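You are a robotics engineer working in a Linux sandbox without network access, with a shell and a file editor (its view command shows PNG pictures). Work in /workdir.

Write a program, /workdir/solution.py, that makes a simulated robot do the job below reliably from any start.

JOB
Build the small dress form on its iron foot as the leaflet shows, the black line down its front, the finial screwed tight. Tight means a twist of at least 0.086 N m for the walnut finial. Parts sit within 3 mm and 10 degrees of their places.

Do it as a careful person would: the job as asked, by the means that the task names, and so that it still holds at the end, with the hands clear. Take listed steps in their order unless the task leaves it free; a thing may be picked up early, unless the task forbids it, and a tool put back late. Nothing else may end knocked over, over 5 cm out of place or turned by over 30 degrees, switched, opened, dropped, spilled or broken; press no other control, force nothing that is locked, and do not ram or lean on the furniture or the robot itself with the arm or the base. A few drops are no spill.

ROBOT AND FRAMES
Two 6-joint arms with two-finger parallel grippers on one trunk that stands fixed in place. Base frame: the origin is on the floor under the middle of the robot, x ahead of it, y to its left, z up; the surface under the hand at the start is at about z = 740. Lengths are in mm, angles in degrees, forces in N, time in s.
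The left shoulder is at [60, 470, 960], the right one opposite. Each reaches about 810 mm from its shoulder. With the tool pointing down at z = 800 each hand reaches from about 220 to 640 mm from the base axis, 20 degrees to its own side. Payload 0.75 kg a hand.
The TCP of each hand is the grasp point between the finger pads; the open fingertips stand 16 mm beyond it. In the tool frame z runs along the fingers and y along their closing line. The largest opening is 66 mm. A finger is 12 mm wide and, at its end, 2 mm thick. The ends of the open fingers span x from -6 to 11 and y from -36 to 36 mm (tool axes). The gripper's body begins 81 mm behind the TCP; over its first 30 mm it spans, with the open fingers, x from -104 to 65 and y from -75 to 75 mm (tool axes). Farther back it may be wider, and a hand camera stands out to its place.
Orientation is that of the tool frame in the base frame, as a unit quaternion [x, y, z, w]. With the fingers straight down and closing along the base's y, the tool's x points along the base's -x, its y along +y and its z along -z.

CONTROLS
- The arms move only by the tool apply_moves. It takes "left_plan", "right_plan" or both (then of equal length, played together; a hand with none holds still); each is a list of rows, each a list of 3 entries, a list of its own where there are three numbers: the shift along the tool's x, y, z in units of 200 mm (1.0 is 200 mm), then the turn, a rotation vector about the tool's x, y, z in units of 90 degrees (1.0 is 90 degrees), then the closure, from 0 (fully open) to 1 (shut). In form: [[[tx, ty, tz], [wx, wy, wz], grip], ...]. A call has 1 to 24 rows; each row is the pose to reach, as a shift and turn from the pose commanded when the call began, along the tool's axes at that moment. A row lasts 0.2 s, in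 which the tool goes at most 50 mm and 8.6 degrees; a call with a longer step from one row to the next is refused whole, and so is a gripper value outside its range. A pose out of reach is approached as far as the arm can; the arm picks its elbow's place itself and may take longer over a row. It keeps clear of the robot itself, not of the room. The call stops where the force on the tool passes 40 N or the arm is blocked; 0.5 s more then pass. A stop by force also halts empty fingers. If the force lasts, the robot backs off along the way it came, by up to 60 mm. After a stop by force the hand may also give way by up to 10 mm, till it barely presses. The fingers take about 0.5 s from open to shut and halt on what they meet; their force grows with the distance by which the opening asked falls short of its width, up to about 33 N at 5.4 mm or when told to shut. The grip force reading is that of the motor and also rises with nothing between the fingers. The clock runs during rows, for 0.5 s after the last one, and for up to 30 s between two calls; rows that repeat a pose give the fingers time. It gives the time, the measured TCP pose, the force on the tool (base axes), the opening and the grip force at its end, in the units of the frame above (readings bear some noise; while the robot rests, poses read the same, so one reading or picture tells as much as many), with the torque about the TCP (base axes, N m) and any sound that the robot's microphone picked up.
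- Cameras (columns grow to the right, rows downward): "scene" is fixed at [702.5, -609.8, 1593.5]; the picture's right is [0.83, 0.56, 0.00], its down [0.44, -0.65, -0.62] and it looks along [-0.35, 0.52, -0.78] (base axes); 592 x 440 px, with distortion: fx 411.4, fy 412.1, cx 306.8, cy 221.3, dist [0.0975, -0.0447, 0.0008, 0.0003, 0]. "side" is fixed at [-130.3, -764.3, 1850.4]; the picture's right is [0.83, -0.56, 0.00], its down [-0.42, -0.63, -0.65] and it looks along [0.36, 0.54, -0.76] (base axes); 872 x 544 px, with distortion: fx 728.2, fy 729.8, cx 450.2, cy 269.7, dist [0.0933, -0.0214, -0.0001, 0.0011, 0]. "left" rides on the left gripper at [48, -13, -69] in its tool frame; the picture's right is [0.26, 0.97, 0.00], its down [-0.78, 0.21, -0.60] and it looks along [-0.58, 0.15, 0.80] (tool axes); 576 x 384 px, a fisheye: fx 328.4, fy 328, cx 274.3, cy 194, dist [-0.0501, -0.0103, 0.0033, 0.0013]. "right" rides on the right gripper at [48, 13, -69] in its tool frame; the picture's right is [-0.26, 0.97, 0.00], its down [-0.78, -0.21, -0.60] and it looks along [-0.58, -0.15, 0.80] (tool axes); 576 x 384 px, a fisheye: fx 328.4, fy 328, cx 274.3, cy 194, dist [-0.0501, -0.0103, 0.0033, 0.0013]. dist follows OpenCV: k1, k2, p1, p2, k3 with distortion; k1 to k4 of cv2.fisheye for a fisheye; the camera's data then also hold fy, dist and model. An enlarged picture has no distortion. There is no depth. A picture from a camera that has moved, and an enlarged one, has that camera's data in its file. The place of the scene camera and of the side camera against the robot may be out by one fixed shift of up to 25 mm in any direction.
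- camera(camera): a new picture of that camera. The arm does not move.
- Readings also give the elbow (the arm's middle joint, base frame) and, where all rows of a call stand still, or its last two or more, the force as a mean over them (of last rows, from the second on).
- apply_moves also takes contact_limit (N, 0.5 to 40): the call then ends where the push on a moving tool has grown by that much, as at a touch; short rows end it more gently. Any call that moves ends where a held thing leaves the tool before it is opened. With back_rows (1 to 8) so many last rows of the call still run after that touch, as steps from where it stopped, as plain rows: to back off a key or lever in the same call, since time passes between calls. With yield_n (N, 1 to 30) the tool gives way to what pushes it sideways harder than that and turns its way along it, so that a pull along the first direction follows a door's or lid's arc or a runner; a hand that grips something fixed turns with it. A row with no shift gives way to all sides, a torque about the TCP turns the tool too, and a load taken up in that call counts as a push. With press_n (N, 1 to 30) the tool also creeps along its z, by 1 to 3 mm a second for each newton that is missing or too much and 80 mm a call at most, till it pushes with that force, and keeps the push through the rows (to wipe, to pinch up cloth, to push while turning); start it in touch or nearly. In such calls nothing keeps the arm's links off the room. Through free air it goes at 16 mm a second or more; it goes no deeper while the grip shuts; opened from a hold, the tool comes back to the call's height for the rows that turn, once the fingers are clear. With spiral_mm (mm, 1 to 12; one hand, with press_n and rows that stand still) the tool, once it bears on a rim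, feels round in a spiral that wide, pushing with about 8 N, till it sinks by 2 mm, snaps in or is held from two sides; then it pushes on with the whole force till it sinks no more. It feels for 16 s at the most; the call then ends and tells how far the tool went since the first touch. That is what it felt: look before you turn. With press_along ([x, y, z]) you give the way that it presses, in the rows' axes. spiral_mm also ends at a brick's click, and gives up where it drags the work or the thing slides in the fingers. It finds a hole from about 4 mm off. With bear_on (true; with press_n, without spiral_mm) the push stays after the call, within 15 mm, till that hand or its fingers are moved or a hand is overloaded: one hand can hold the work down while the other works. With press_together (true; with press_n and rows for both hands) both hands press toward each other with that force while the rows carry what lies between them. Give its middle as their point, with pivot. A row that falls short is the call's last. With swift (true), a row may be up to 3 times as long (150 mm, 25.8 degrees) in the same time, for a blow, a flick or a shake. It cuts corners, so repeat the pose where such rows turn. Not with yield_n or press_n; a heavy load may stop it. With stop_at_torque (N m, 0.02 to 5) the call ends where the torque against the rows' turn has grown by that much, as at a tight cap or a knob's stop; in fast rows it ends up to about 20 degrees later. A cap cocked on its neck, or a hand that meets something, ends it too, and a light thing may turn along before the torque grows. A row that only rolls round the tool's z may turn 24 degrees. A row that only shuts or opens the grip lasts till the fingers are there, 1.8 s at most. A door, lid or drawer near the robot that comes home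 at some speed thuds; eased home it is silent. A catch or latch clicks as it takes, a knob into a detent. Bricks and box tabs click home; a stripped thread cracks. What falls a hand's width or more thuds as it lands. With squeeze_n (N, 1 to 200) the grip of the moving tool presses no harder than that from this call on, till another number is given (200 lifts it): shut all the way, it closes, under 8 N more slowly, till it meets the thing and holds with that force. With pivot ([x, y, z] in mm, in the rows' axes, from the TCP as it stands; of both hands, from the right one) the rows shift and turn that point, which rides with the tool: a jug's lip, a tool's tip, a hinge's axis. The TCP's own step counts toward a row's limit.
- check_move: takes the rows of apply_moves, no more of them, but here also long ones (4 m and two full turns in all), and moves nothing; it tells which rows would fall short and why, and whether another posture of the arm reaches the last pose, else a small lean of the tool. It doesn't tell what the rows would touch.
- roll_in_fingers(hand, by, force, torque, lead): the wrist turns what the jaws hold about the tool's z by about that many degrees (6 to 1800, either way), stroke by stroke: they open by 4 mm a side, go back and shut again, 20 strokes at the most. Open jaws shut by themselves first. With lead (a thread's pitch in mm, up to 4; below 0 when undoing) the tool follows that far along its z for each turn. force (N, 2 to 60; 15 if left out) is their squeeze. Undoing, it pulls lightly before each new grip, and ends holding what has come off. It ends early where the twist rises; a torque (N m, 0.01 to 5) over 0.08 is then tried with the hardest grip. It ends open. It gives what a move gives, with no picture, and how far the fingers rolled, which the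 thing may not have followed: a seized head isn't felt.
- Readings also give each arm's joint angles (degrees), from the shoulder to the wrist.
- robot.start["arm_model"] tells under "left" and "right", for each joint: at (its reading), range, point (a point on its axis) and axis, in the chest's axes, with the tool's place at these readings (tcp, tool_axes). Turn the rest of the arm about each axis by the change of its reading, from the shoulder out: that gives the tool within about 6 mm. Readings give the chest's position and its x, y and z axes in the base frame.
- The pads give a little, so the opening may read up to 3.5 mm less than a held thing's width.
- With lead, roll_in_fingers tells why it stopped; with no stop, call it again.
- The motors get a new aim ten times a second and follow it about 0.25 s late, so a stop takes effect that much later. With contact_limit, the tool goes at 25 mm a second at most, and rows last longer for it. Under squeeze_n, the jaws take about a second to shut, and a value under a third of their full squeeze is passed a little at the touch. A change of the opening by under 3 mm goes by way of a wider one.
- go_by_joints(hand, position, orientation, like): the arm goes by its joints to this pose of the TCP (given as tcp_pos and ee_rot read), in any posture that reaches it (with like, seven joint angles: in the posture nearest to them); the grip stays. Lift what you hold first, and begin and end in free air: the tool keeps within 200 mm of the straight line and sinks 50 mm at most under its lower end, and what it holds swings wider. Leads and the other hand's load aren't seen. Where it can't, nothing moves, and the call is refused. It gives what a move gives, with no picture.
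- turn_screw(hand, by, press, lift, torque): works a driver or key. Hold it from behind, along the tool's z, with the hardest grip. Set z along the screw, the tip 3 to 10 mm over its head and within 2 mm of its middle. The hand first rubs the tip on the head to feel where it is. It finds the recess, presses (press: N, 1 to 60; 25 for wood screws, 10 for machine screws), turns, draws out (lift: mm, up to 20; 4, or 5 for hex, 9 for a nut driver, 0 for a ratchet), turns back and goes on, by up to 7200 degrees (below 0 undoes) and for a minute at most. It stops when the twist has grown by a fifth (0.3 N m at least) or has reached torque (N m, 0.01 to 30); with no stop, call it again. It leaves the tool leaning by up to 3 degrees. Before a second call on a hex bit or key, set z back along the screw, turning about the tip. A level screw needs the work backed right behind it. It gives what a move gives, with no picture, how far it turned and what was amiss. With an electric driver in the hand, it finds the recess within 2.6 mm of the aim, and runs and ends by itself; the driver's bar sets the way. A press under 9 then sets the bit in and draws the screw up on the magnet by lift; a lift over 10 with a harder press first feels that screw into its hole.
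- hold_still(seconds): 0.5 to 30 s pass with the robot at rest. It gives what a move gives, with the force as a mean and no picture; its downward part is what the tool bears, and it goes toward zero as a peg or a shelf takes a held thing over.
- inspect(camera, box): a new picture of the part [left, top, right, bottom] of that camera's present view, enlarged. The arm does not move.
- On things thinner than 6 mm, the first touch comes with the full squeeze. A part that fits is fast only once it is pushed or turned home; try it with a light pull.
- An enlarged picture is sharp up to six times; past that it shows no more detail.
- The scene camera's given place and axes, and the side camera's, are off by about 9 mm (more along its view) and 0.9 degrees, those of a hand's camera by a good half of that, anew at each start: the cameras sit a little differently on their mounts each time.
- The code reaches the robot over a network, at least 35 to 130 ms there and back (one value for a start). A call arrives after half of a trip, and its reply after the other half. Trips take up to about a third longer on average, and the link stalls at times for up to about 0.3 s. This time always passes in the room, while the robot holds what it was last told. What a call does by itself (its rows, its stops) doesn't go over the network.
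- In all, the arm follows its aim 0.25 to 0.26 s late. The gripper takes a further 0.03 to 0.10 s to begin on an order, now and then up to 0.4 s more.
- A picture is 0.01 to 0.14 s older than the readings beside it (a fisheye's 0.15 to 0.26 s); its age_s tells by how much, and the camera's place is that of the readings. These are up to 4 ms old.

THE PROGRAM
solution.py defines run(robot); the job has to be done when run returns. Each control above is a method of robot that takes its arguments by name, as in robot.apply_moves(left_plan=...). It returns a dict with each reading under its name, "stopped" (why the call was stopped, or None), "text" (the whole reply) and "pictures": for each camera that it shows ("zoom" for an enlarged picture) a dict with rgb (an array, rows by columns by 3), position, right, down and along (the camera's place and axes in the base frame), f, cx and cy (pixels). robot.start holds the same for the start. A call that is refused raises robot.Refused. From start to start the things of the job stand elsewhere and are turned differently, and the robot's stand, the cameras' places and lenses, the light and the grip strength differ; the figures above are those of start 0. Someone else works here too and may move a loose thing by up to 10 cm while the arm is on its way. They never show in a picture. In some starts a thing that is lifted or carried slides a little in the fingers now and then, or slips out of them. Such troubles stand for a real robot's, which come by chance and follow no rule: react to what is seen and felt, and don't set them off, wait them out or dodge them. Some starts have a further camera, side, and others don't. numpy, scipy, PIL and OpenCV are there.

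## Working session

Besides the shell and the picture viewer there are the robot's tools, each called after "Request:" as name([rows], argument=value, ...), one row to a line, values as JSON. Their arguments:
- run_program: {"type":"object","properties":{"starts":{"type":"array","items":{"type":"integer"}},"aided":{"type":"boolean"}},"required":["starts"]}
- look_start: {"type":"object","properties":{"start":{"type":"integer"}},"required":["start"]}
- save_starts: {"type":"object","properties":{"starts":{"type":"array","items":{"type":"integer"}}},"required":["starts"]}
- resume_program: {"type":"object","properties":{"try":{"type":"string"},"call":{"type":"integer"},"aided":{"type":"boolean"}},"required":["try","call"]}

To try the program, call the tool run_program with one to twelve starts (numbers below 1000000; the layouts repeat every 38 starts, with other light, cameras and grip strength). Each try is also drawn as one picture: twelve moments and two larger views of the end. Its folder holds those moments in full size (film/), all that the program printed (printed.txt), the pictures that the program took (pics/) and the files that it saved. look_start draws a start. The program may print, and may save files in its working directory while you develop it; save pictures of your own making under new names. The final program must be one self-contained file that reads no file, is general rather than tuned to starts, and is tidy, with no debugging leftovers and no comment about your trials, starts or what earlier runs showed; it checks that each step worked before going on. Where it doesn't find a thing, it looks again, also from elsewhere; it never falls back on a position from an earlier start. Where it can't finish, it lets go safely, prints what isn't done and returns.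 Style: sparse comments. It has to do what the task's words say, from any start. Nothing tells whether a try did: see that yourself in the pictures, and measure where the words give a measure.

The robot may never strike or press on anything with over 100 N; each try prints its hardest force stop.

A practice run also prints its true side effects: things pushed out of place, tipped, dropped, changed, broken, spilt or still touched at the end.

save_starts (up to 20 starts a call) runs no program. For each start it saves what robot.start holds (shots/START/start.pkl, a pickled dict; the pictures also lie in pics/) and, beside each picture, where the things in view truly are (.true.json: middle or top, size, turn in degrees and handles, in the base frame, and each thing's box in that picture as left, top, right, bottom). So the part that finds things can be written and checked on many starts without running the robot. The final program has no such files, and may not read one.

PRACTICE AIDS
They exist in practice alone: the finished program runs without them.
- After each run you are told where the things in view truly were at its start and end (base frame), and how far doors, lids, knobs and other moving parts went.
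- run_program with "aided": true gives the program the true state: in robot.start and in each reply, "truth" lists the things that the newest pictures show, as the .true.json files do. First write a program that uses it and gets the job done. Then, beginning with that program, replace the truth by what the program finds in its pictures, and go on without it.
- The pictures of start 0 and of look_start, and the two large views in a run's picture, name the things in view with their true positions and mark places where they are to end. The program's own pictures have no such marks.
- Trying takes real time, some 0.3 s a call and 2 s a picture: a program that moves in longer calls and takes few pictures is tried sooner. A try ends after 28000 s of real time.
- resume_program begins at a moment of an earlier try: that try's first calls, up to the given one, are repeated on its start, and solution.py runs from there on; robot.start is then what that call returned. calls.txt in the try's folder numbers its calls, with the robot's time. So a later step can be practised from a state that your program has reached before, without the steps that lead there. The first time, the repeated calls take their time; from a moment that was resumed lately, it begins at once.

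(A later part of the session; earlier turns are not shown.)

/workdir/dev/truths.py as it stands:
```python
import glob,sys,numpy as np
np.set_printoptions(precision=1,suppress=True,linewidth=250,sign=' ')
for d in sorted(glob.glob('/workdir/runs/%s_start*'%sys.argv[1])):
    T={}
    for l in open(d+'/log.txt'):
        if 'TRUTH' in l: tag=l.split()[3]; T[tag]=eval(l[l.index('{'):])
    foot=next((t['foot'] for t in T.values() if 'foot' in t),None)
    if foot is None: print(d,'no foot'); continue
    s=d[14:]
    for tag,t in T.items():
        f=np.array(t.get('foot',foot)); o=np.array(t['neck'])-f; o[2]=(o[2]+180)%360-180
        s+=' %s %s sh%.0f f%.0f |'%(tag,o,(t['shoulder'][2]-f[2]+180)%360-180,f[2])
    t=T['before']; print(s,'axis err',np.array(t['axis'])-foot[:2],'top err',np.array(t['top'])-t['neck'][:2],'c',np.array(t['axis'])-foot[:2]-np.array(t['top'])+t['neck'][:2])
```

View /tmp/mock_7.png

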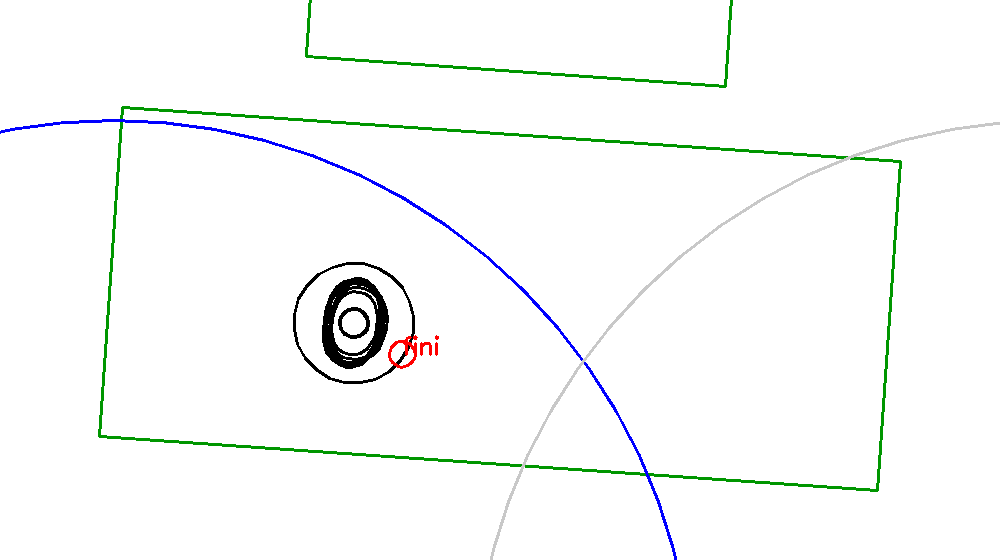

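Request:
run_program(starts=[76,89,90,91,92,93,94,95,79,82,83,84], aided=true)

```text
start 76: the program ran to its end; ended at 744 s after 491 calls; force stops 0; side effects: none; picture: runs/025_start76/film.png
truly, at the start (base frame, mm): black iron foot middle [522.0, -60.0, 763.0], turned -90.0 degrees; walnut column middle [375.0, 62.0, 781.0], turned 30.0 degrees; walnut hem plate middle [406.0, 267.0, 760.0], turned 85.0 degrees; linen hem section middle [433.0, -435.0, 765.0], turned 43.0 degrees; linen hip section middle [480.0, 83.0, 765.0], turned -113.0 degrees; linen belly section middle [578.0, -378.0, 765.0], turned 178.0 degrees; linen waist section middle [315.0, 297.0, 765.0], turned 48.0 degrees; linen rib section middle [597.0, -228.0, 765.0], turned -24.0 degrees; linen bust section middle [306.0, 53.0, 765.0], turned 85.0 degrees; linen shoulder section middle [353.0, -269.0, 765.0], turned -22.0 degrees; linen neck middle [551.0, -305.0, 769.0], turned 177.0 degrees; silver neck ring middle [373.0, -58.0, 754.0], turned -175.0 degrees; walnut finial middle [427.0, -23.0, 761.0], turned 56.0 degrees; dress form work board middle [462.0, -60.0, 744.0], turned -90.0 degrees
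truly, at the end (base frame, mm): black iron foot middle [425.0, -221.0, 763.0], turned -90.0 degrees; walnut column middle [425.0, -221.0, 801.0], turned -90.0 degrees; walnut hem plate middle [426.0, -221.0, 835.0], turned -88.0 degrees; linen hem section middle [427.0, -221.0, 853.0], turned -89.0 degrees; linen hip section middle [427.0, -221.0, 877.0], turned -91.0 degrees; linen belly section middle [426.0, -221.0, 901.0], turned -89.0 degrees; linen waist section middle [425.0, -221.0, 925.0], turned -89.0 degrees; linen rib section middle [422.0, -221.0, 949.0], turned -89.0 degrees; linen bust section middle [421.0, -220.0, 973.0], turned -89.0 degrees; linen shoulder section middle [425.0, -220.0, 997.0], turned -90.0 degrees; linen neck middle [427.0, -220.0, 1024.0], turned -90.0 degrees; silver neck ring middle [426.0, -220.0, 1029.0], turned 159.0 degrees; walnut finial middle [427.0, -220.0, 1047.0], turned 24.0 degrees
The dress form is built and its finial is tight.

start 89: the program ran to its end; ended at 751 s after 511 calls; force stops 0; side effects: none; picture: runs/025_start89/film.png
truly, at the start (base frame, mm): black iron foot middle [522.0, -110.0, 763.0], turned -90.0 degrees; walnut column middle [300.0, 164.0, 781.0], turned -156.0 degrees; walnut hem plate middle [472.0, 288.0, 758.0], turned 148.0 degrees; linen hem section middle [350.0, -229.0, 765.0], turned -165.0 degrees; linen hip section middle [499.0, 181.0, 765.0], turned -92.0 degrees; linen belly section middle [626.0, -305.0, 765.0], turned -98.0 degrees; linen waist section middle [606.0, 171.0, 765.0], turned 105.0 degrees; linen rib section middle [540.0, -388.0, 765.0], turned 67.0 degrees; linen bust section middle [351.0, 68.0, 765.0], turned 45.0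 degrees; linen shoulder section middle [525.0, -227.0, 765.0], turned -165.0 degrees; linen neck middle [488.0, -558.0, 760.0], turned -62.0 degrees; silver neck ring middle [304.0, -414.0, 754.0], turned -15.0 degrees; walnut finial middle [347.0, -60.0, 761.0], turned -90.0 degrees; dress form work board middle [462.0, -110.0, 744.0], turned -90.0 degrees
truly, at the end (base frame, mm): black iron foot middle [447.0, -246.0, 763.0], turned -89.0 degrees; walnut column middle [447.0, -246.0, 801.0], turned -90.0 degrees; walnut hem plate middle [448.0, -246.0, 835.0], turned -90.0 degrees; linen hem section middle [449.0, -246.0, 853.0], turned -91.0 degrees; linen hip section middle [449.0, -245.0, 877.0], turned -91.0 degrees; linen belly section middle [447.0, -245.0, 901.0], turned -90.0 degrees; linen waist section middle [446.0, -245.0, 925.0], turned -88.0 degrees; linen rib section middle [442.0, -245.0, 949.0], turned -88.0 degrees; linen bust section middle [441.0, -245.0, 973.0], turned -88.0 degrees; linen shoulder section middle [444.0, -245.0, 997.0], turned -90.0 degrees; linen neck middle [446.0, -245.0, 1024.0], turned -88.0 degrees; silver neck ring middle [445.0, -245.0, 1029.0], turned -4.0 degrees; walnut finial middle [446.0, -245.0, 1047.0], turned -133.0 degrees
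The dress form is built and its finial is tight.

start 90: the program ran to its end; ended at 807 s after 553 calls; force stops 1, the hardest at 42 N; side effects: none; picture: runs/025_start90/film.png
truly, at the start (base frame, mm): black iron foot middle [504.0, 38.0, 763.0], turned -90.0 degrees; walnut column middle [544.0, 301.0, 781.0], turned -117.0 degrees; walnut hem plate middle [449.0, 165.0, 760.0], turned -156.0 degrees; linen hem section middle [384.0, -365.0, 763.0], turned -130.0 degrees; linen hip section middle [312.0, 207.0, 765.0], turned -78.0 degrees; linen belly section middle [599.0, -205.0, 765.0], turned -176.0 degrees; linen waist section middle [335.0, 387.0, 765.0], turned 83.0 degrees; linen rib section middle [325.0, -108.0, 765.0], turned 97.0 degrees; linen bust section middle [532.0, 390.0, 765.0], turned -157.0 degrees; linen shoulder section middle [452.0, -179.0, 765.0], turned -79.0 degrees; linen neck middle [539.0, -311.0, 769.0], turned 12.0 degrees; silver neck ring middle [308.0, -39.0, 754.0], turned 87.0 degrees; walnut finial middle [392.0, 89.0, 761.0], turned -143.0 degrees; dress form work board middle [444.0, 38.0, 744.0], turned -90.0 degrees
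truly, at the end (base frame, mm): black iron foot middle [429.0, 238.0, 763.0], turned -92.0 degrees; walnut column middle [430.0, 238.0, 801.0], turned -92.0 degrees; walnut hem plate middle [431.0, 238.0, 835.0], turned -89.0 degrees; linen hem section middle [432.0, 238.0, 853.0], turned -90.0 degrees; linen hip section middle [432.0, 238.0, 877.0], turned -92.0 degrees; linen belly section middle [431.0, 238.0, 901.0], turned -91.0 degrees; linen waist section middle [430.0, 238.0, 925.0], turned -90.0 degrees; linen rib section middle [427.0, 238.0, 949.0], turned -89.0 degrees; linen bust section middle [426.0, 237.0, 973.0], turned -88.0 degrees; linen shoulder section middle [429.0, 238.0, 997.0], turned -90.0 degrees; linen neck middle [431.0, 237.0, 1024.0], turned -89.0 degrees; silver neck ring middle [431.0, 237.0, 1029.0], turned 144.0 degrees; walnut finial middle [431.0, 237.0, 1047.0], turned -149.0 degrees
Setback: the hip has shifted in the fingers.
Setback: a move stopped in row 3 (left hand): the force on the tool passed its limit at 42 N (the readings are from after the stop); the commanded pose is now the measured one.
Setback: the bust is not where it was.
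The dress form is built and its finial is tight.

start 91: the program ran to its end; ended at 779 s after 527 calls; force stops 0; side effects: none; picture: runs/025_start91/film.png
truly, at the start (base frame, mm): black iron foot middle [510.0, 8.0, 763.0], turned -110.0 degrees; walnut column middle [570.0, 282.0, 781.0], turned 157.0 degrees; walnut hem plate middle [562.0, 159.0, 760.0], turned -134.0 degrees; linen hem section middle [334.0, -317.0, 765.0], turned 118.0 degrees; linen hip section middle [356.0, 170.0, 765.0], turned 159.0 degrees; linen belly section middle [552.0, -221.0, 765.0], turned 27.0 degrees; linen waist section middle [340.0, 397.0, 762.0], turned 94.0 degrees; linen rib section middle [338.0, -137.0, 765.0], turned -119.0 degrees; linen bust section middle [489.0, 287.0, 765.0], turned -117.0 degrees; linen shoulder section middle [508.0, -406.0, 765.0], turned -88.0 degrees; linen neck middle [471.0, -193.0, 769.0], turned -16.0 degrees; silver neck ring middle [411.0, -140.0, 754.0], turned -176.0 degrees; walnut finial middle [305.0, 35.0, 761.0], turned -12.0 degrees; dress form work board middle [462.0, -10.0, 744.0], turned -90.0 degrees
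truly, at the end (base frame, mm): black iron foot middle [407.0, 185.0, 763.0], turned -110.0 degrees; walnut column middle [407.0, 185.0, 801.0], turned -111.0 degrees; walnut hem plate middle [408.0, 184.0, 835.0], turned -110.0 degrees; linen hem section middle [409.0, 184.0, 853.0], turned -112.0 degrees; linen hip section middle [409.0, 184.0, 877.0], turned -113.0 degrees; linen belly section middle [409.0, 185.0, 901.0], turned -111.0 degrees; linen waist section middle [407.0, 185.0, 925.0], turned -111.0 degrees; linen rib section middle [404.0, 186.0, 949.0], turned -110.0 degrees; linen bust section middle [403.0, 186.0, 973.0], turned -109.0 degrees; linen shoulder section middle [407.0, 185.0, 997.0], turned -110.0 degrees; linen neck middle [408.0, 184.0, 1024.0], turned -109.0 degrees; silver neck ring middle [408.0, 184.0, 1029.0], turned -135.0 degrees; walnut finial middle [408.0, 184.0, 1047.0], turned -16.0 degrees
The dress form is built and its finial is tight.

start 92: the program ran to its end; ended at 926 s after 589 calls; force stops 0; side effects: none; picture: runs/025_start92/film.png
truly, at the start (base frame, mm): black iron foot middle [545.0, 11.0, 763.0], turned -89.0 degrees; walnut column middle [605.0, 222.0, 781.0], turned 84.0 degrees; walnut hem plate middle [539.0, 311.0, 760.0], turned -64.0 degrees; linen hem section middle [356.0, -390.0, 765.0], turned -26.0 degrees; linen hip section middle [479.0, 179.0, 765.0], turned 9.0 degrees; linen belly section middle [581.0, -264.0, 765.0], turned 27.0 degrees; linen waist section middle [361.0, 349.0, 765.0], turned 72.0 degrees; linen rib section middle [524.0, -380.0, 765.0], turned 152.0 degrees; linen bust section middle [341.0, -66.0, 765.0], turned 10.0 degrees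; linen shoulder section middle [543.0, -135.0, 765.0], turned -116.0 degrees; linen neck middle [308.0, -214.0, 769.0], turned 103.0 degrees; silver neck ring middle [567.0, 114.0, 754.0], turned 154.0 degrees; walnut finial middle [346.0, 48.0, 761.0], turned -89.0 degrees; dress form work board middle [461.0, -1.0, 744.0], turned -89.0 degrees
truly, at the end (base frame, mm): black iron foot middle [448.0, -241.0, 763.0], turned -88.0 degrees; walnut column middle [448.0, -241.0, 801.0], turned -88.0 degrees; walnut hem plate middle [450.0, -241.0, 835.0], turned -87.0 degrees; linen hem section middle [450.0, -240.0, 853.0], turned -87.0 degrees; linen hip section middle [450.0, -240.0, 877.0], turned -87.0 degrees; linen belly section middle [449.0, -240.0, 901.0], turned -87.0 degrees; linen waist section middle [447.0, -240.0, 925.0], turned -86.0 degrees; linen rib section middle [444.0, -240.0, 949.0], turned -85.0 degrees; linen bust section middle [442.0, -240.0, 973.0], turned -85.0 degrees; linen shoulder section middle [445.0, -239.0, 997.0], turned -87.0 degrees; linen neck middle [447.0, -239.0, 1024.0], turned -86.0 degrees; silver neck ring middle [446.0, -238.0, 1029.0], turned 93.0 degrees; walnut finial middle [447.0, -239.0, 1047.0], turned -141.0 degrees
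Setback: a move stopped in row 9 (left hand): the held thing left the tool; the commanded pose is now the measured one.
Setback: a move stopped in row 12 (right hand): the held thing left the tool; the commanded pose is now the measured one.
Setback: a move stopped in row 15 (right hand): the held thing left the tool; the commanded pose is now the measured one.
The dress form is built and its finial is tight.

start 93: the program ran to its end; ended at 879 s after 578 calls; force stops 0; side effects: none; picture: runs/025_start93/film.png
truly, at the start (base frame, mm): black iron foot middle [534.0, 5.0, 763.0], turned -39.0 degrees; walnut column middle [563.0, 138.0, 781.0], turned -103.0 degrees; walnut hem plate middle [564.0, 276.0, 760.0], turned 151.0 degrees; linen hem section middle [361.0, -369.0, 765.0], turned 87.0 degrees; linen hip section middle [433.0, 212.0, 765.0], turned -94.0 degrees; linen belly section middle [547.0, -152.0, 765.0], turned 78.0 degrees; linen waist section middle [311.0, 376.0, 765.0], turned 159.0 degrees; linen rib section middle [397.0, -141.0, 765.0], turned 55.0 degrees; linen bust section middle [429.0, 379.0, 765.0], turned -6.0 degrees; linen shoulder section middle [610.0, -288.0, 765.0], turned -156.0 degrees; linen neck middle [358.0, -277.0, 769.0], turned 109.0 degrees; silver neck ring middle [336.0, 101.0, 754.0], turned 80.0 degrees; walnut finial middle [349.0, 43.0, 761.0], turned -89.0 degrees; dress form work board middle [465.0, -4.0, 744.0], turned -89.0 degrees
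truly, at the end (base frame, mm): black iron foot middle [421.0, 216.0, 763.0], turned -39.0 degrees; walnut column middle [421.0, 216.0, 801.0], turned -39.0 degrees; walnut hem plate middle [422.0, 217.0, 835.0], turned -38.0 degrees; linen hem section middle [422.0, 218.0, 853.0], turned -40.0 degrees; linen hip section middle [422.0, 218.0, 877.0], turned -42.0 degrees; linen belly section middle [421.0, 217.0, 901.0], turned -40.0 degrees; linen waist section middle [420.0, 216.0, 925.0], turned -39.0 degrees; linen rib section middle [419.0, 214.0, 949.0], turned -38.0 degrees; linen bust section middle [418.0, 213.0, 973.0], turned -38.0 degrees; linen shoulder section middle [420.0, 216.0, 997.0], turned -39.0 degrees; linen neck middle [422.0, 217.0, 1024.0], turned -38.0 degrees; silver neck ring middle [422.0, 216.0, 1029.0], turned 91.0 degrees; walnut finial middle [422.0, 216.0, 1047.0], turned -88.0 degrees
Setback: the neck cannot be seated as it is held.
The dress form is built and its finial is tight.

start 94: the program ran to its end; ended at 942 s after 598 calls; force stops 0; side effects: none; picture: runs/025_start94/film.png
truly, at the start (base frame, mm): black iron foot middle [536.0, 5.0, 763.0], turned 123.0 degrees; walnut column middle [428.0, 215.0, 781.0], turned -53.0 degrees; walnut hem plate middle [338.0, 221.0, 760.0], turned -57.0 degrees; linen hem section middle [433.0, -293.0, 765.0], turned -124.0 degrees; linen hip section middle [310.0, 88.0, 765.0], turned -59.0 degrees; linen belly section middle [600.0, -158.0, 765.0], turned 132.0 degrees; linen waist section middle [431.0, 310.0, 765.0], turned 142.0 degrees; linen rib section middle [350.0, -164.0, 765.0], turned 15.0 degrees; linen bust section middle [533.0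, 330.0, 765.0], turned -49.0 degrees; linen shoulder section middle [486.0, -180.0, 765.0], turned -18.0 degrees; linen neck middle [528.0, -302.0, 769.0], turned -135.0 degrees; silver neck ring middle [379.0, 0.0, 754.0], turned -107.0 degrees; walnut finial middle [410.0, 55.0, 761.0], turned -14.0 degrees; dress form work board middle [448.0, 15.0, 744.0], turned -88.0 degrees
truly, at the end (base frame, mm): black iron foot middle [424.0, 214.0, 763.0], turned 123.0 degrees; walnut column middle [425.0, 213.0, 801.0], turned 123.0 degrees; walnut hem plate middle [423.0, 212.0, 835.0], turned 124.0 degrees; linen hem section middle [423.0, 212.0, 853.0], turned 123.0 degrees; linen hip section middle [423.0, 212.0, 877.0], turned 123.0 degrees; linen belly section middle [424.0, 213.0, 901.0], turned 123.0 degrees; linen waist section middle [426.0, 214.0, 925.0], turned 124.0 degrees; linen rib section middle [428.0, 216.0, 949.0], turned 125.0 degrees; linen bust section middle [429.0, 216.0, 973.0], turned 123.0 degrees; linen shoulder section middle [427.0, 215.0, 997.0], turned 123.0 degrees; linen neck middle [425.0, 214.0, 1024.0], turned 124.0 degrees; silver neck ring middle [426.0, 214.0, 1029.0], turned -93.0 degrees; walnut finial middle [425.0, 214.0, 1047.0], turned -20.0 degrees
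Setback: the hem is not where it was.
Setback: the belly has shifted in the fingers.
The dress form is built and its finial is tight.

start 95: the program ran to its end; ended at 868 s after 575 calls; force stops 0; side effects: none; picture: runs/025_start95/film.png
truly, at the start (base frame, mm): black iron foot middle [516.0, -9.0, 763.0], turned -90.0 degrees; walnut column middle [412.0, 368.0, 781.0], turned 51.0 degrees; walnut hem plate middle [582.0, 226.0, 760.0], turned 100.0 degrees; linen hem section middle [335.0, -380.0, 765.0], turned 15.0 degrees; linen hip section middle [469.0, 253.0, 765.0], turned -139.0 degrees; linen belly section middle [572.0, -137.0, 765.0], turned 53.0 degrees; linen waist section middle [345.0, 397.0, 763.0], turned 89.0 degrees; linen rib section middle [454.0, -399.0, 765.0], turned 76.0 degrees; linen bust section middle [354.0, 206.0, 765.0], turned -130.0 degrees; linen shoulder section middle [434.0, -283.0, 765.0], turned -106.0 degrees; linen neck middle [513.0, -283.0, 769.0], turned -165.0 degrees; silver neck ring middle [615.0, 43.0, 754.0], turned 28.0 degrees; walnut finial middle [379.0, 35.0, 761.0], turned 28.0 degrees; dress form work board middle [456.0, -9.0, 744.0], turned -90.0 degrees
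truly, at the end (base frame, mm): black iron foot middle [443.0, 226.0, 763.0], turned -90.0 degrees; walnut column middle [443.0, 226.0, 801.0], turned -90.0 degrees; walnut hem plate middle [445.0, 226.0, 835.0], turned -89.0 degrees; linen hem section middle [446.0, 226.0, 853.0], turned -91.0 degrees; linen hip section middle [446.0, 226.0, 877.0], turned -92.0 degrees; linen belly section middle [445.0, 226.0, 901.0], turned -91.0 degrees; linen waist section middle [444.0, 226.0, 925.0], turned -91.0 degrees; linen rib section middle [441.0, 226.0, 949.0], turned -90.0 degrees; linen bust section middle [440.0, 225.0, 973.0], turned -91.0 degrees; linen shoulder section middle [443.0, 225.0, 997.0], turned -90.0 degrees; linen neck middle [445.0, 225.0, 1024.0], turned -89.0 degrees; silver neck ring middle [445.0, 225.0, 1029.0], turned 54.0 degrees; walnut finial middle [445.0, 225.0, 1047.0], turned 26.0 degrees
Setback: a move stopped in row 8 (right hand): the held thing left the tool; the commanded pose is now the measured one.
Setback: the belly has slid down to its peg.
The dress form is built and its finial is tight.

start 79: the program ran to its end; ended at 904 s after 600 calls; force stops 0; side effects: none; picture: runs/025_start79/film.png
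truly, at the start (base frame, mm): black iron foot middle [518.0, 94.0, 763.0], turned -90.0 degrees; walnut column middle [422.0, 439.0, 781.0], turned -179.0 degrees; walnut hem plate middle [536.0, 228.0, 760.0], turned 87.0 degrees; linen hem section middle [434.0, -47.0, 765.0], turned -24.0 degrees; linen hip section middle [579.0, 410.0, 765.0], turned -17.0 degrees; linen belly section middle [333.0, -205.0, 765.0], turned -138.0 degrees; linen waist section middle [348.0, 347.0, 765.0], turned 91.0 degrees; linen rib section middle [573.0, -241.0, 765.0], turned -44.0 degrees; linen bust section middle [407.0, 141.0, 765.0], turned -87.0 degrees; linen shoulder section middle [430.0, -313.0, 762.0], turned 166.0 degrees; linen neck middle [551.0, -96.0, 769.0], turned -78.0 degrees; silver neck ring middle [321.0, 9.0, 754.0], turned -176.0 degrees; walnut finial middle [343.0, 145.0, 761.0], turned -90.0 degrees; dress form work board middle [458.0, 94.0, 744.0], turned -90.0 degrees
truly, at the end (base frame, mm): black iron foot middle [445.0, 252.0, 763.0], turned -92.0 degrees; walnut column middle [445.0, 251.0, 801.0], turned -92.0 degrees; walnut hem plate middle [447.0, 251.0, 835.0], turned -92.0 degrees; linen hem section middle [448.0, 251.0, 853.0], turned -94.0 degrees; linen hip section middle [448.0, 251.0, 877.0], turned -95.0 degrees; linen belly section middle [447.0, 251.0, 901.0], turned -95.0 degrees; linen waist section middle [446.0, 251.0, 925.0], turned -94.0 degrees; linen rib section middle [443.0, 251.0, 949.0], turned -92.0 degrees; linen bust section middle [442.0, 251.0, 973.0], turned -91.0 degrees; linen shoulder section middle [445.0, 251.0, 997.0], turned -91.0 degrees; linen neck middle [446.0, 252.0, 1024.0], turned -92.0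 degrees; silver neck ring middle [446.0, 252.0, 1029.0], turned -153.0 degrees; walnut finial middle [446.0, 252.0, 1047.0], turned -91.0 degrees
Setback: a move stopped in row 15 (left hand): the held thing left the tool; the commanded pose is now the measured one.
Setback: a move stopped in row 8 (left hand): the held thing left the tool; the commanded pose is now the measured one.
Setback: a move stopped in row 12 (left hand): the held thing left the tool; the commanded pose is now the measured one.
The dress form is built and its finial is tight.

start 82: the program ran to its end; ended at 740 s after 502 calls; force stops 0; side effects: none; picture: runs/025_start82/film.png
truly, at the start (base frame, mm): black iron foot middle [522.0, -160.0, 763.0], turned -90.0 degrees; walnut column middle [425.0, -77.0, 781.0], turned -18.0 degrees; walnut hem plate middle [581.0, 123.0, 760.0], turned -74.0 degrees; linen hem section middle [333.0, -448.0, 765.0], turned -70.0 degrees; linen hip section middle [450.0, 103.0, 765.0], turned 119.0 degrees; linen belly section middle [417.0, -229.0, 765.0], turned -91.0 degrees; linen waist section middle [406.0, 241.0, 763.0], turned 11.0 degrees; linen rib section middle [512.0, -540.0, 765.0], turned 67.0 degrees; linen bust section middle [540.0, -26.0, 765.0], turned 136.0 degrees; linen shoulder section middle [366.0, -571.0, 761.0], turned 2.0 degrees; linen neck middle [417.0, -449.0, 769.0], turned -14.0 degrees; silver neck ring middle [519.0, -281.0, 754.0], turned 168.0 degrees; walnut finial middle [356.0, -129.0, 761.0], turned 36.0 degrees; dress form work board middle [462.0, -160.0, 744.0], turned -90.0 degrees
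truly, at the end (base frame, mm): black iron foot middle [446.0, -235.0, 763.0], turned -90.0 degrees; walnut column middle [447.0, -235.0, 801.0], turned -90.0 degrees; walnut hem plate middle [448.0, -235.0, 835.0], turned -89.0 degrees; linen hem section middle [449.0, -235.0, 853.0], turned -90.0 degrees; linen hip section middle [449.0, -235.0, 877.0], turned -90.0 degrees; linen belly section middle [448.0, -235.0, 901.0], turned -89.0 degrees; linen waist section middle [446.0, -234.0, 925.0], turned -89.0 degrees; linen rib section middle [443.0, -234.0, 949.0], turned -89.0 degrees; linen bust section middle [442.0, -235.0, 973.0], turned -88.0 degrees; linen shoulder section middle [445.0, -234.0, 997.0], turned -89.0 degrees; linen neck middle [447.0, -234.0, 1024.0], turned -89.0 degrees; silver neck ring middle [447.0, -235.0, 1029.0], turned 177.0 degrees; walnut finial middle [447.0, -234.0, 1047.0], turned -5.0 degrees
Setback: the plate has slid down to its peg.
The dress form is built and its finial is tight.

start 83: the program ran to its end; ended at 848 s after 595 calls; force stops 0; side effects: none; picture: runs/025_start83/film.png
truly, at the start (base frame, mm): black iron foot middle [501.0, 62.0, 763.0], turned -9.0 degrees; walnut column middle [453.0, 440.0, 781.0], turned 10.0 degrees; walnut hem plate middle [589.0, 179.0, 760.0], turned 0.0 degrees; linen hem section middle [335.0, -284.0, 765.0], turned 8.0 degrees; linen hip section middle [478.0, 354.0, 765.0], turned -177.0 degrees; linen belly section middle [529.0, -122.0, 765.0], turned 159.0 degrees; linen waist section middle [341.0, 333.0, 765.0], turned 151.0 degrees; linen rib section middle [462.0, -318.0, 763.0], turned -20.0 degrees; linen bust section middle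 [600.0, 305.0, 765.0], turned 21.0 degrees; linen shoulder section middle [355.0, -82.0, 765.0], turned 170.0 degrees; linen neck middle [474.0, -195.0, 769.0], turned 146.0 degrees; silver neck ring middle [324.0, -195.0, 754.0], turned 66.0 degrees; walnut finial middle [350.0, 143.0, 761.0], turned -94.0 degrees; dress form work board middle [461.0, 84.0, 744.0], turned -94.0 degrees
truly, at the end (base frame, mm): black iron foot middle [436.0, 221.0, 763.0], turned -10.0 degrees; walnut column middle [436.0, 221.0, 801.0], turned -9.0 degrees; walnut hem plate middle [436.0, 223.0, 835.0], turned -8.0 degrees; linen hem section middle [436.0, 223.0, 853.0], turned -10.0 degrees; linen hip section middle [436.0, 223.0, 877.0], turned -11.0 degrees; linen belly section middle [436.0, 222.0, 901.0], turned -11.0 degrees; linen waist section middle [436.0, 220.0, 925.0], turned -11.0 degrees; linen rib section middle [436.0, 217.0, 949.0], turned -10.0 degrees; linen bust section middle [435.0, 216.0, 973.0], turned -10.0 degrees; linen shoulder section middle [435.0, 219.0, 997.0], turned -11.0 degrees; linen neck middle [436.0, 221.0, 1024.0], turned -10.0 degrees; silver neck ring middle [435.0, 221.0, 1029.0], turned 122.0 degrees; walnut finial middle [436.0, 221.0, 1047.0], turned -152.0 degrees
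Setback: the waist has shifted in the fingers.
Setback: a move stopped in row 10 (left hand): the held thing left the tool; the commanded pose is now the measured one.
Setback: the shoulder is not in the fingers.
The dress form is built and its finial is tight.

start 84: the program ran to its end; ended at 867 s after 599 calls; force stops 0; side effects: none; picture: runs/025_start84/film.png
truly, at the start (base frame, mm): black iron foot middle [505.0, -75.0, 763.0], turned 17.0 degrees; walnut column middle [592.0, 36.0, 772.0], turned -172.0 degrees; walnut hem plate middle [458.0, 261.0, 760.0], turned -75.0 degrees; linen hem section middle [361.0, -117.0, 765.0], turned -78.0 degrees; linen hip section middle [400.0, 101.0, 765.0], turned -24.0 degrees; linen belly section middle [402.0, -464.0, 763.0], turned 176.0 degrees; linen waist section middle [333.0, 284.0, 765.0], turned -77.0 degrees; linen rib section middle [523.0, -312.0, 765.0], turned -4.0 degrees; linen bust section middle [286.0, 125.0, 765.0], turned -76.0 degrees; linen shoulder section middle [308.0, -298.0, 765.0], turned 146.0 degrees; linen neck middle [514.0, -398.0, 769.0], turned -71.0 degrees; silver neck ring middle [395.0, 14.0, 754.0], turned -25.0 degrees; walnut finial middle [297.0, -10.0, 761.0], turned -90.0 degrees; dress form work board middle [412.0, -60.0, 744.0], turned -90.0 degrees; dress form leaflet middle [747.0, -35.0, 873.0], turned -86.0 degrees
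truly, at the end (base frame, mm): black iron foot middle [439.0, -214.0, 763.0], turned 18.0 degrees; walnut column middle [439.0, -213.0, 801.0], turned 18.0 degrees; walnut hem plate middle [439.0, -212.0, 835.0], turned 19.0 degrees; linen hem section middle [439.0, -211.0, 853.0], turned 17.0 degrees; linen hip section middle [439.0, -211.0, 877.0], turned 16.0 degrees; linen belly section middle [439.0, -212.0, 901.0], turned 18.0 degrees; linen waist section middle [440.0, -214.0, 925.0], turned 18.0 degrees; linen rib section middle [441.0, -217.0, 949.0], turned 18.0 degrees; linen bust section middle [442.0, -217.0, 973.0], turned 20.0 degrees; linen shoulder section middle [441.0, -215.0, 997.0], turned 19.0 degrees; linen neck middle [440.0, -213.0, 1024.0], turned 19.0 degrees; silver neck ring middle [441.0, -213.0, 1029.0], turned -52.0 degrees; walnut finial middle [440.0, -213.0, 1047.0], turned -138.0 degrees
Setback: the belly has shifted in the fingers.
Setback: a move stopped in row 9 (right hand): the held thing left the tool; the commanded pose is now the measured one.
The dress form is built and its finial is tight.
```

```bash
cd /workdir; python3 dev/truths.py 025 | cut -c1-135; for d in runs/025_start*; do echo "$(basename $d) $(grep -E 'askew' $d/log.txt | sed 's/.*askew//' | tr -s ' ' | tr '\n' ';') $(awk '/twists/{p=1} p' $d/log.txt | grep 'look.*shoulder' | head -3 | awk '{printf "%s, ",$7}') $(grep ' final' $d/log.txt | sed 's/.*final//')"; done; grep -h twists runs/025*/log.txt; grep SOUND runs/025*/log.txt | grep -v thud
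```

```text
025_start76 before [-1.  7. -6.] sh-3 f-90 | wound [ -1.  -2. -37.] sh-29 f-90 | end [ 2.  1.  0.] sh0 f-90 | axis err [-0.5 -0.2] top 
025_start79 before [ 1. -3. -9.] sh-5 f-92 | wound [ -1.   0. -40.] sh-31 f-92 | end [ 1.  0.  0.] sh1 f-92 | axis err [ 4.4 -4. ] top 
025_start82 before [  2.   2. -18.] sh-13 f-90 | wound [  1.   1. -41.] sh-33 f-90 | end [ 1.  1.  1.] sh1 f-90 | axis err [-3.9 -2. ] 
025_start83 before [  1.   1. -12.] sh-8 f-10 | wound [  1.   2. -41.] sh-32 f-10 | end [ 0.  0.  0.] sh-1 f-10 | axis err [-2.  -0.8] 
025_start84 before [  4.   1. -17.] sh-12 f19 | wound [ -2.   2. -41.] sh-32 f18 | end [ 1.  1.  1.] sh1 f18 | axis err [-6.8 -4.2] top
025_start89 before [  5.   4. -17.] sh-12 f-89 | wound [  1.   0. -38.] sh-30 f-89 | end [-1.  1.  1.] sh-1 f-89 | axis err [-0.4  2.7]
025_start90 before [ 4. -2. -2.] sh2 f-92 | wound [  1.   1. -40.] sh-31 f-92 | end [ 2. -1.  3.] sh2 f-92 | axis err [ 3.3  3.7] top e
025_start91 before [  7.   2. -12.] sh-9 f-110 | wound [  0.   3. -40.] sh-31 f-110 | end [ 1. -1.  1.] sh0 f-110 | axis err [ 2.4  4.9
025_start92 before [  6.   3. -18.] sh-14 f-87 | wound [ -2.  -1. -40.] sh-31 f-88 | end [-1.  2.  2.] sh1 f-88 | axis err [ 3.1 -4.5] 
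025_start93 before [  9.  -2. -15.] sh-11 f-39 | wound [ -2.   2. -39.] sh-31 f-39 | end [ 1.  1.  1.] sh0 f-39 | axis err [-2.9  0. ] 
025_start94 before [  0.   0. -17.] sh-13 f123 | wound [ -1.  -2. -41.] sh-33 f123 | end [ 1.  0.  1.] sh0 f123 | axis err [ 2.6 -3.5] 
025_start95 before [  0.   2. -20.] sh-16 f-89 | wound [  0.   3. -41.] sh-33 f-90 | end [ 2. -1.  1.] sh0 f-90 | axis err [-4.9  2.2] 
025_start76  [-0.4 -2.1 0. ] -30.1; [1.5 0.3 0. ] -1.3; q0.59, q0.66,   [ 2.3  1.2 -1. ]
025_start79  [-1.8 0. 0. ] -31.0; [-0.4 -0.4 0. ] 0.5; q0.52, q0.54,   [-0.4 -0.5 -1.7]
025_start82  [ 0.1 -0.3 0. ] -33.0; [0.6 0.2 0. ] -0.1; q0.54, q0.59,   [ 0.3 -0.  -1.5]
025_start83  [0.6 2.3 0. ] -32.1; [-1.1 0.4 0. ] -1.4; q0.59, q0.64,   [-0.9  0.6 -1.5]
025_start84  [-1.9 0.2 0. ] -33.0; [1. 0.7 0. ] -0.1; q0.63, q0.67,   [ 1.8  0.4 -1.1]
025_start89  [ 1.1 -1.6 0. ] -30.1; [-0.6 -0.5 0. ] -0.4; q0.59, q0.50,   [-0.8 -0.9 -1.4]
025_start90  [-2. 1.8 0. ] -33.0; [0.1 0.1 0. ] 0.1; q0.50, q0.49,   [-0.4  0.4 -2.4]
025_start91  [-1.1 3. 0. ] -31.1; [ 0.3 -1.5 0. ] -0.1; q0.43, q0.56,   [ 0.6 -0.9 -2.1]
025_start92  [-1.5 -3. 0. ] -31.4; [2.3 0.4 0. ] -2.8; [-0.6 -0. 0. ] 1.3; q0.46, q0.59, q0.49,   [-1.  -0.2 -1.4]
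025_start93  [-2.9 1.6 0. ] -31.4; [ 2.3 -2.1 0. ] 0.5; [-0.5 0.8 0. ] -0.8; q0.60, q0.68, q0.64,   [-0.5  0.5 -1. ]
025_start94  [-2.7 -1.5 0. ] -32.2; [0.1 0.5 0. ] 0.8; q0.57, q0.65,   [-0.1  0.6 -0.7]
025_start95  [-1.6 3.4 0. ] -33.0; [ 0.9 -1.3 0. ] -0.9; q0.58, q0.62,   [ 0.2 -0.7 -1.9]
 722.0 c471 twists [ 0.  0.  0.  9.  7.  7.  9. 15. 17. 13.] 4.0
 883.3 c580 twists [ 0.  0.  0. 10.  8. 14.  9. 11. 11. 12. 14. 12. 13. 15. 17.] 3.0
 719.2 c482 twists [ 0.  0.  0.  9.  8. 11.  9. 10.  4.  7.  9. 10. 11. 13. 12. 13. 16. 18.] 5.0
 828.5 c575 twists [ 0.  0.  0.  8.  6.  6.  9. 13.  8.  9. 12. 13. 14. 15. 14.] 3.0
 847.4 c579 twists [ 0.  0.  0.  5.  9.  9. 10.  6. 12. 15. 10. 12. 13. 15. 17.] 5.0
 729.9 c491 twists [ 0.  0.  0. 11.  7. 10.  6.  9. 10. 12. 14. 17.] 4.0
 787.2 c533 twists [ 0.  0.  0. 10.  9.  8. 10. 14.  9. 12. 14. 13. 15. 16.] 4.0
 759.3 c507 twists [ 0.  0.  0.  3.  1.  8. 11. 12. 13.  9. 13. 14. 14. 18.] 4.0
 892.6 c560 twists [ 0.  0.  0.  7.  8. 11. 12. 14. 12. 13. 13. 16. 17.] 2.0
 847.3 c549 twists [ 0.  0.  0. 12.  6.  8.  7.  6. 13. 11. 14. 17. 20.] 3.0
 921.0 c578 twists [ 0.  0.  0.  8.  9.  9. 12. 12. 13. 11. 14. 14. 18.] 5.0
 847.9 c555 twists [ 0.  0.  0.  8.  8.  8.  5. 10. 13. 10. 13.  7. 11. 12. 16. 13. 20.] 4.0
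```

```bash
cd /workdir && grep -B14 -A12 "passed its limit" runs/025_start90/log.txt | cut -c1-170 | head -40; echo; grep -B12 -A5 "not in the fingers" runs/025_start83/log.txt | cut -c1-170; echo; grep -B5 -A8 "slid down" runs/025_start{95,82}/log.txt -h | cut -c1-170; echo;  for s in 93 91 76 94; do awk '/TAKE finial/{p=1} p&&/TRUTH/{exit} p' runs/025_start$s/log.txt | tail -7 | cut -c1-170; echo; done
```

```text
 379.4 c258 look 43 left rib q0.94 s1.00 [ 1.9  2.4 -0.5] [ 0.2 -0.2 -0.3]
 379.4 c258 afloat rib -0.4
 383.6 c261 closed w 50.1 [0.9 0.7 0.4] [-0.  -0.  -0.1]
 394.1 c266 look 44 left rib q0.92 s0.89 [ 0.2 -0.6  1.2] [-0.2 -1.5 -1.4]
 398.6 c269 lower 4.0 0 [-0.4 -0.3  1.9] [0.2 1.3 0.1]
 398.6 c270 look 45 left rib q0.92 s0.89 [-0.  0.  0.] [-0.  0. -0.]
 398.6 c270 engaged? [-0.4 -0.3  1.9] [0.2 1.4 0.1]
 400.1 c271 lower -1 0.0 [ 1.5 -1.4 -0.1] [0.2 1.4 0.1]
 401.4 c272 lower -9 0.0 [ 2.2 -1.3 -0.7] [0.6 1.9 0.2]
 405.1 c277 look 46 left rib q0.85 s1.00 [ 0.6 -0.8 -0.2] [-0.1  0.3  0.1]
 405.1 c277 SEATED rib [ 0.6 -0.8 -0.2] [-0.1  0.3  0.1]
 405.1 c277 == TAKE bust left grip(z12 y-180 l0 o66) [532.8 391.3 750.2]
 409.4 c279 look 47 left bust q0.89 s1.00 [ 0.2 -0.9 -0.8] [ 0.1  0.1 -0. ]
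 409.4 c279 afloat bust -0.5
 414.4 c283 STOPPED apply_moves stopped in row 3 (left hand): the force on the tool passed its limit at 42 N (the readings are from after the stop); the commanded pose is
 414.4 c283 TROUBLE a move stopped in row 3 (left hand): the force on the tool passed its limit at 42 N (the readings are from after the stop); the commanded pose is now 
 420.9 c288 look 48 left rib q0.84 s1.00 [-0.3 -0.4  0.2] [-0.2  0.1  0. ]
 420.9 c288 centred [0. 0. 0.]
 420.9 c288 == TAKE bust left grip(z12 y-180 l0 o66) [532.9 390.3 749.7]
 424.5 c290 look 49 left bust NONE
 424.5 c290 TROUBLE the bust is not where it was
 427.2 c292 scan 50 left bust q0.81 t0 [555. 343. 751.];
 427.2 c292 hunted [('bust', (array([554.9, 342.7, 750.2]), 0))]
 430.0 c294 look 51 left rib q0.84 s1.00 [ 0.   0.1 -0.5] [-0.   0.2  0.1]
 430.0 c294 centred [0. 0. 0.]
 430.0 c294 == TAKE bust left grip(z12 y-180 l0 o66) [554.9 342.7 750.2]
 433.4 c296 look 52 left bust q0.90 s1.00 [ 0.6  0.6 -0.8] [0.1 0.  0.1]
 433.4 c296 afloat bust -0.6

 481.4 c330 lower 4.0 0 [-0.  -0.7  1.4] [0.9 1.5 0.1]
 481.4 c331 look 54 left bust q0.85 s0.92 [0. 0. 0.] [ 0.  0. -0.]
 481.4 c331 engaged? [-0.  -0.6  1.4] [0.9 1.5 0.1]
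 482.9 c332 lower -1 0.0 [ 0.4 -0.5 -0. ] [1.1 1.7 0.1]
 484.2 c333 lower -9 0.0 [ 1.2 -1.5 -0.7] [1.  1.6 0.1]
 487.6 c338 look 55 left bust q0.86 s1.00 [-0.1  0.4 -0.3] [ 0.3  0.2 -0.1]
 487.6 c338 SEATED bust [-0.1  0.4 -0.3] [ 0.3  0.2 -0.1]
 487.6 c338 == TAKE shoulder left grip(z32 y-180 l22 o23) [354.2 -83.5 749.5]
 491.5 c340 look 56 left shoulder q0.88 s1.00 [ 0.9 -1.4 -0.1] [ 0.3  0.2 -0.3]
 491.5 c340 afloat shoulder -0.2
 496.9 c345 closed w 9.8 [ 1.  -1.   2.1] [-0.2 -0.1 -0.2]
 498.0 c346 put [393.4   5.5 750. ] 0.0
 499.6 c347 TROUBLE the shoulder is not in the fingers
 500.3 c348 STOPPED apply_moves stopped in row 1 (left hand): the held thing left the tool; the commanded pose is now the measured one
 504.1 c351 scan 57 left shoulder q0.83 t0 [388.  -0. 750.];
 504.1 c351 hunted [('shoulder', (array([387.8,  -0.2, 749.7]), 0))]
 506.7 c353 look 58 left bust q0.87 s0.99 [-0.2  0.7 -0.5] [-0.   0.4  0. ]
 506.7 c353 centred [0. 0. 0.]

 306.9 c187 centred [0. 0. 0.]
 306.9 c187 == TAKE belly right grip(z13 y0 l22 o66) [514.2 -39.9 749.5]
 314.2 c190 look 30 right belly q0.91 s1.00 [-0.4  0.1  0.3] [ 0.1  0.1 -0.3]
 314.2 c190 afloat belly 0.4
 320.4 c195 closed w 48.8 [-0.  -0.4 -0.8] [-0.   0.   0.2]
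 321.4 c196 TROUBLE the belly has slid down to its peg
 322.5 c197 STOPPED apply_moves stopped in row 3 (right hand): the held thing left the tool; the commanded pose is now the measured one
 327.7 c200 scan 31 right belly q0.86 t0 [503. -50. 749.];
 327.7 c200 hunted [('belly', (array([503.5, -50.5, 749.4]), 0))]
 335.6 c203 look 32 left hip q0.83 s0.89 [ 0.2 -0.  -0. ] [-0.   0.2 -0.1]
 335.6 c203 centred [0. 0. 0.]
 335.6 c203 == TAKE belly right grip(z13 y0 l22 o66) [503.5 -50.5 749.4]
 342.8 c206 look 33 right belly q0.89 s1.00 [1.3 1.2 0.7] [ 0.3  0.1 -0.1]
 342.8 c206 afloat belly 0.8
--
 144.8 c87 == TAKE plate left grip(z10 y0 l22 o66) [579.1 120.8 750.3]
 152.9 c90 look 13 left plate q0.83 s1.00 [-0.6 -0.1  1.1] [-0.1  0.  -0.4]
 152.9 c90 afloat plate 1.6
 159.2 c95 closed w 51.8 [-0.9  1.2 -0.9] [ 0.3  0.4 -0.3]
 160.3 c96 put [398.7 -18.2 750.2] 0.0
 163.5 c97 TROUBLE the plate has slid down to its peg
 164.6 c98 STOPPED apply_moves stopped in row 3 (left hand): the held thing left the tool; the commanded pose is now the measured one
 173.3 c102 scan 14 right plate q0.79 t0 [391. -18. 752.];
 173.3 c102 hunted [('plate', (array([391.1, -18.1, 750.5]), 0))]
 176.1 c104 look 15 right column q0.88 s1.00 [-0.1  1.   0.5] [1.3 0.2 0. ]
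 176.1 c104 centred [0. 0. 0.]
 176.1 c104 == TAKE plate right grip(z10 y-180 l0 o66) [391.1 -18.1 750.5]
 183.1 c107 look 16 right plate q0.93 s1.00 [-0.   0.3  1.2] [-0.1  0.3 -0.1]
 183.1 c107 afloat plate 1.6

 695.3 c450 closed w 25.2 [-0.6 -1.  -1. ] [-0.2  0.1 -0. ]
 701.5 c454 look 74 left finial q0.74 s0.72 [ 0.1 -0.3 -0.4] [-0.  0. -0.]
 701.5 c455 look 75 left ring q0.97 s0.66 [ 0.3 -0.2  0. ] [ 0.1 -0.   0. ]
 706.3 c458 lower 5 0 [ 2.1 -1.2  5. ] [ 0.7  1.1 -0.1]
 706.3 c459 look 76 left finial q0.78 s0.71 [-0.2  0.   0.4] [-0.  0. -0.]
 706.3 c459 engaged? [ 1.9 -1.2  5.4] [ 0.7  1.1 -0.1]
 709.1 c460 lower 3 0.0 [ 1.6 -1.1  5.4] [ 1.1  1.4 -0.1]

 616.5 c407 closed w 24.8 [ 1.3 -0.4 -0.3] [-0.  -0.   0.2]
 622.8 c411 look 67 left finial q0.74 s0.68 [ 0.1  0.  -1.6] [ 0.  0. -0.]
 622.8 c412 look 68 left ring q0.95 s0.63 [ 0.  -0.2 -0. ] [-0.  0. -0.]
 627.3 c415 lower 5 0 [0.9 0.4 5.8] [1.  0.9 0.1]
 627.3 c416 look 69 left finial q0.67 s0.68 [-0.1  0.   0. ] [ 0.  0. -0.]
 627.3 c416 engaged? [0.8 0.4 5.8] [1.  0.9 0.1]
 629.9 c417 lower 3 0.0 [ 1.8 -0.1  5.9] [1.  0.9 0.1]

 579.5 c378 look 65 right finial q0.73 s0.70 [ 0.4  0.2 -0.5] [-0. -0.  0.]
 579.5 c379 look 66 right ring q0.99 s0.71 [-0.4 -0.3 -0. ] [-0.  0.  0.]
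 584.4 c382 lower 5 0 [0.2 1.  7.7] [-0.3  0.6  0. ]
 587.8 c383 lower 4 3 [-0.4  0.9  5.1] [-0.5  1.1  0.1]
 587.8 c384 look 67 right finial q0.74 s0.71 [-0.3 -0.1  0.5] [-0. -0.  0.]
 587.8 c384 engaged? [-0.7  0.8  5.6] [-0.5  1.1  0.1]
 590.5 c385 lower 3 0.0 [-0.2  0.8  5.5] [-0.5  1.   0. ]

 770.0 c480 look 87 left ring q0.73 s0.42 [ 3.7 -2.7 -0. ] [-0.1 -0.1  0. ]
 772.6 c483 look 88 left finial q0.71 s0.62 [ 0.1 -0.2 -0.3] [-0.  0.  0.]
 772.6 c484 look 89 left ring q0.92 s0.73 [0.4 0.4 0. ] [0.1 0.  0. ]
 777.7 c487 lower 5 0 [ 1.  -0.7  5.4] [0.8 0.7 0. ]
 777.7 c488 look 90 left finial q0.76 s0.62 [-0.   0.1  0.1] [0. 0. 0.]
 777.7 c488 engaged? [ 0.9 -0.6  5.6] [0.8 0.7 0. ]
 780.5 c489 lower 3 0.0 [ 1.  -1.2  5.5] [0.8 0.9 0. ]
```

```bash
cd /workdir && ls && wc -l src/*.py && cat dev/build.py
```

```text
__pycache__
dev
pics
runs
shots
solution.py
src
start0
  181 src/a_geom.py
  126 src/b_parts.py
  250 src/c_vision.py
  176 src/d_arm.py
  309 src/e_bench.py
  380 src/f_plan.py
  574 src/g_job.py
 1996 total
import glob,sys,re
def source(extra=(),strip=False):
    s=''.join(open(f).read() for f in sorted(glob.glob('/workdir/src/*.py')))
    if strip: s=re.sub(r'^ *(trace|watch|checkpoint)\(.*\n','',s,flags=re.M)
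    return s+''.join(open(f).read() for f in extra)
if __name__=='__main__':
    open('/workdir/solution.py','w').write(source(sys.argv[1:],len(sys.argv)==1)); open('/workdir/dev/lib.py','w').write(source())
```

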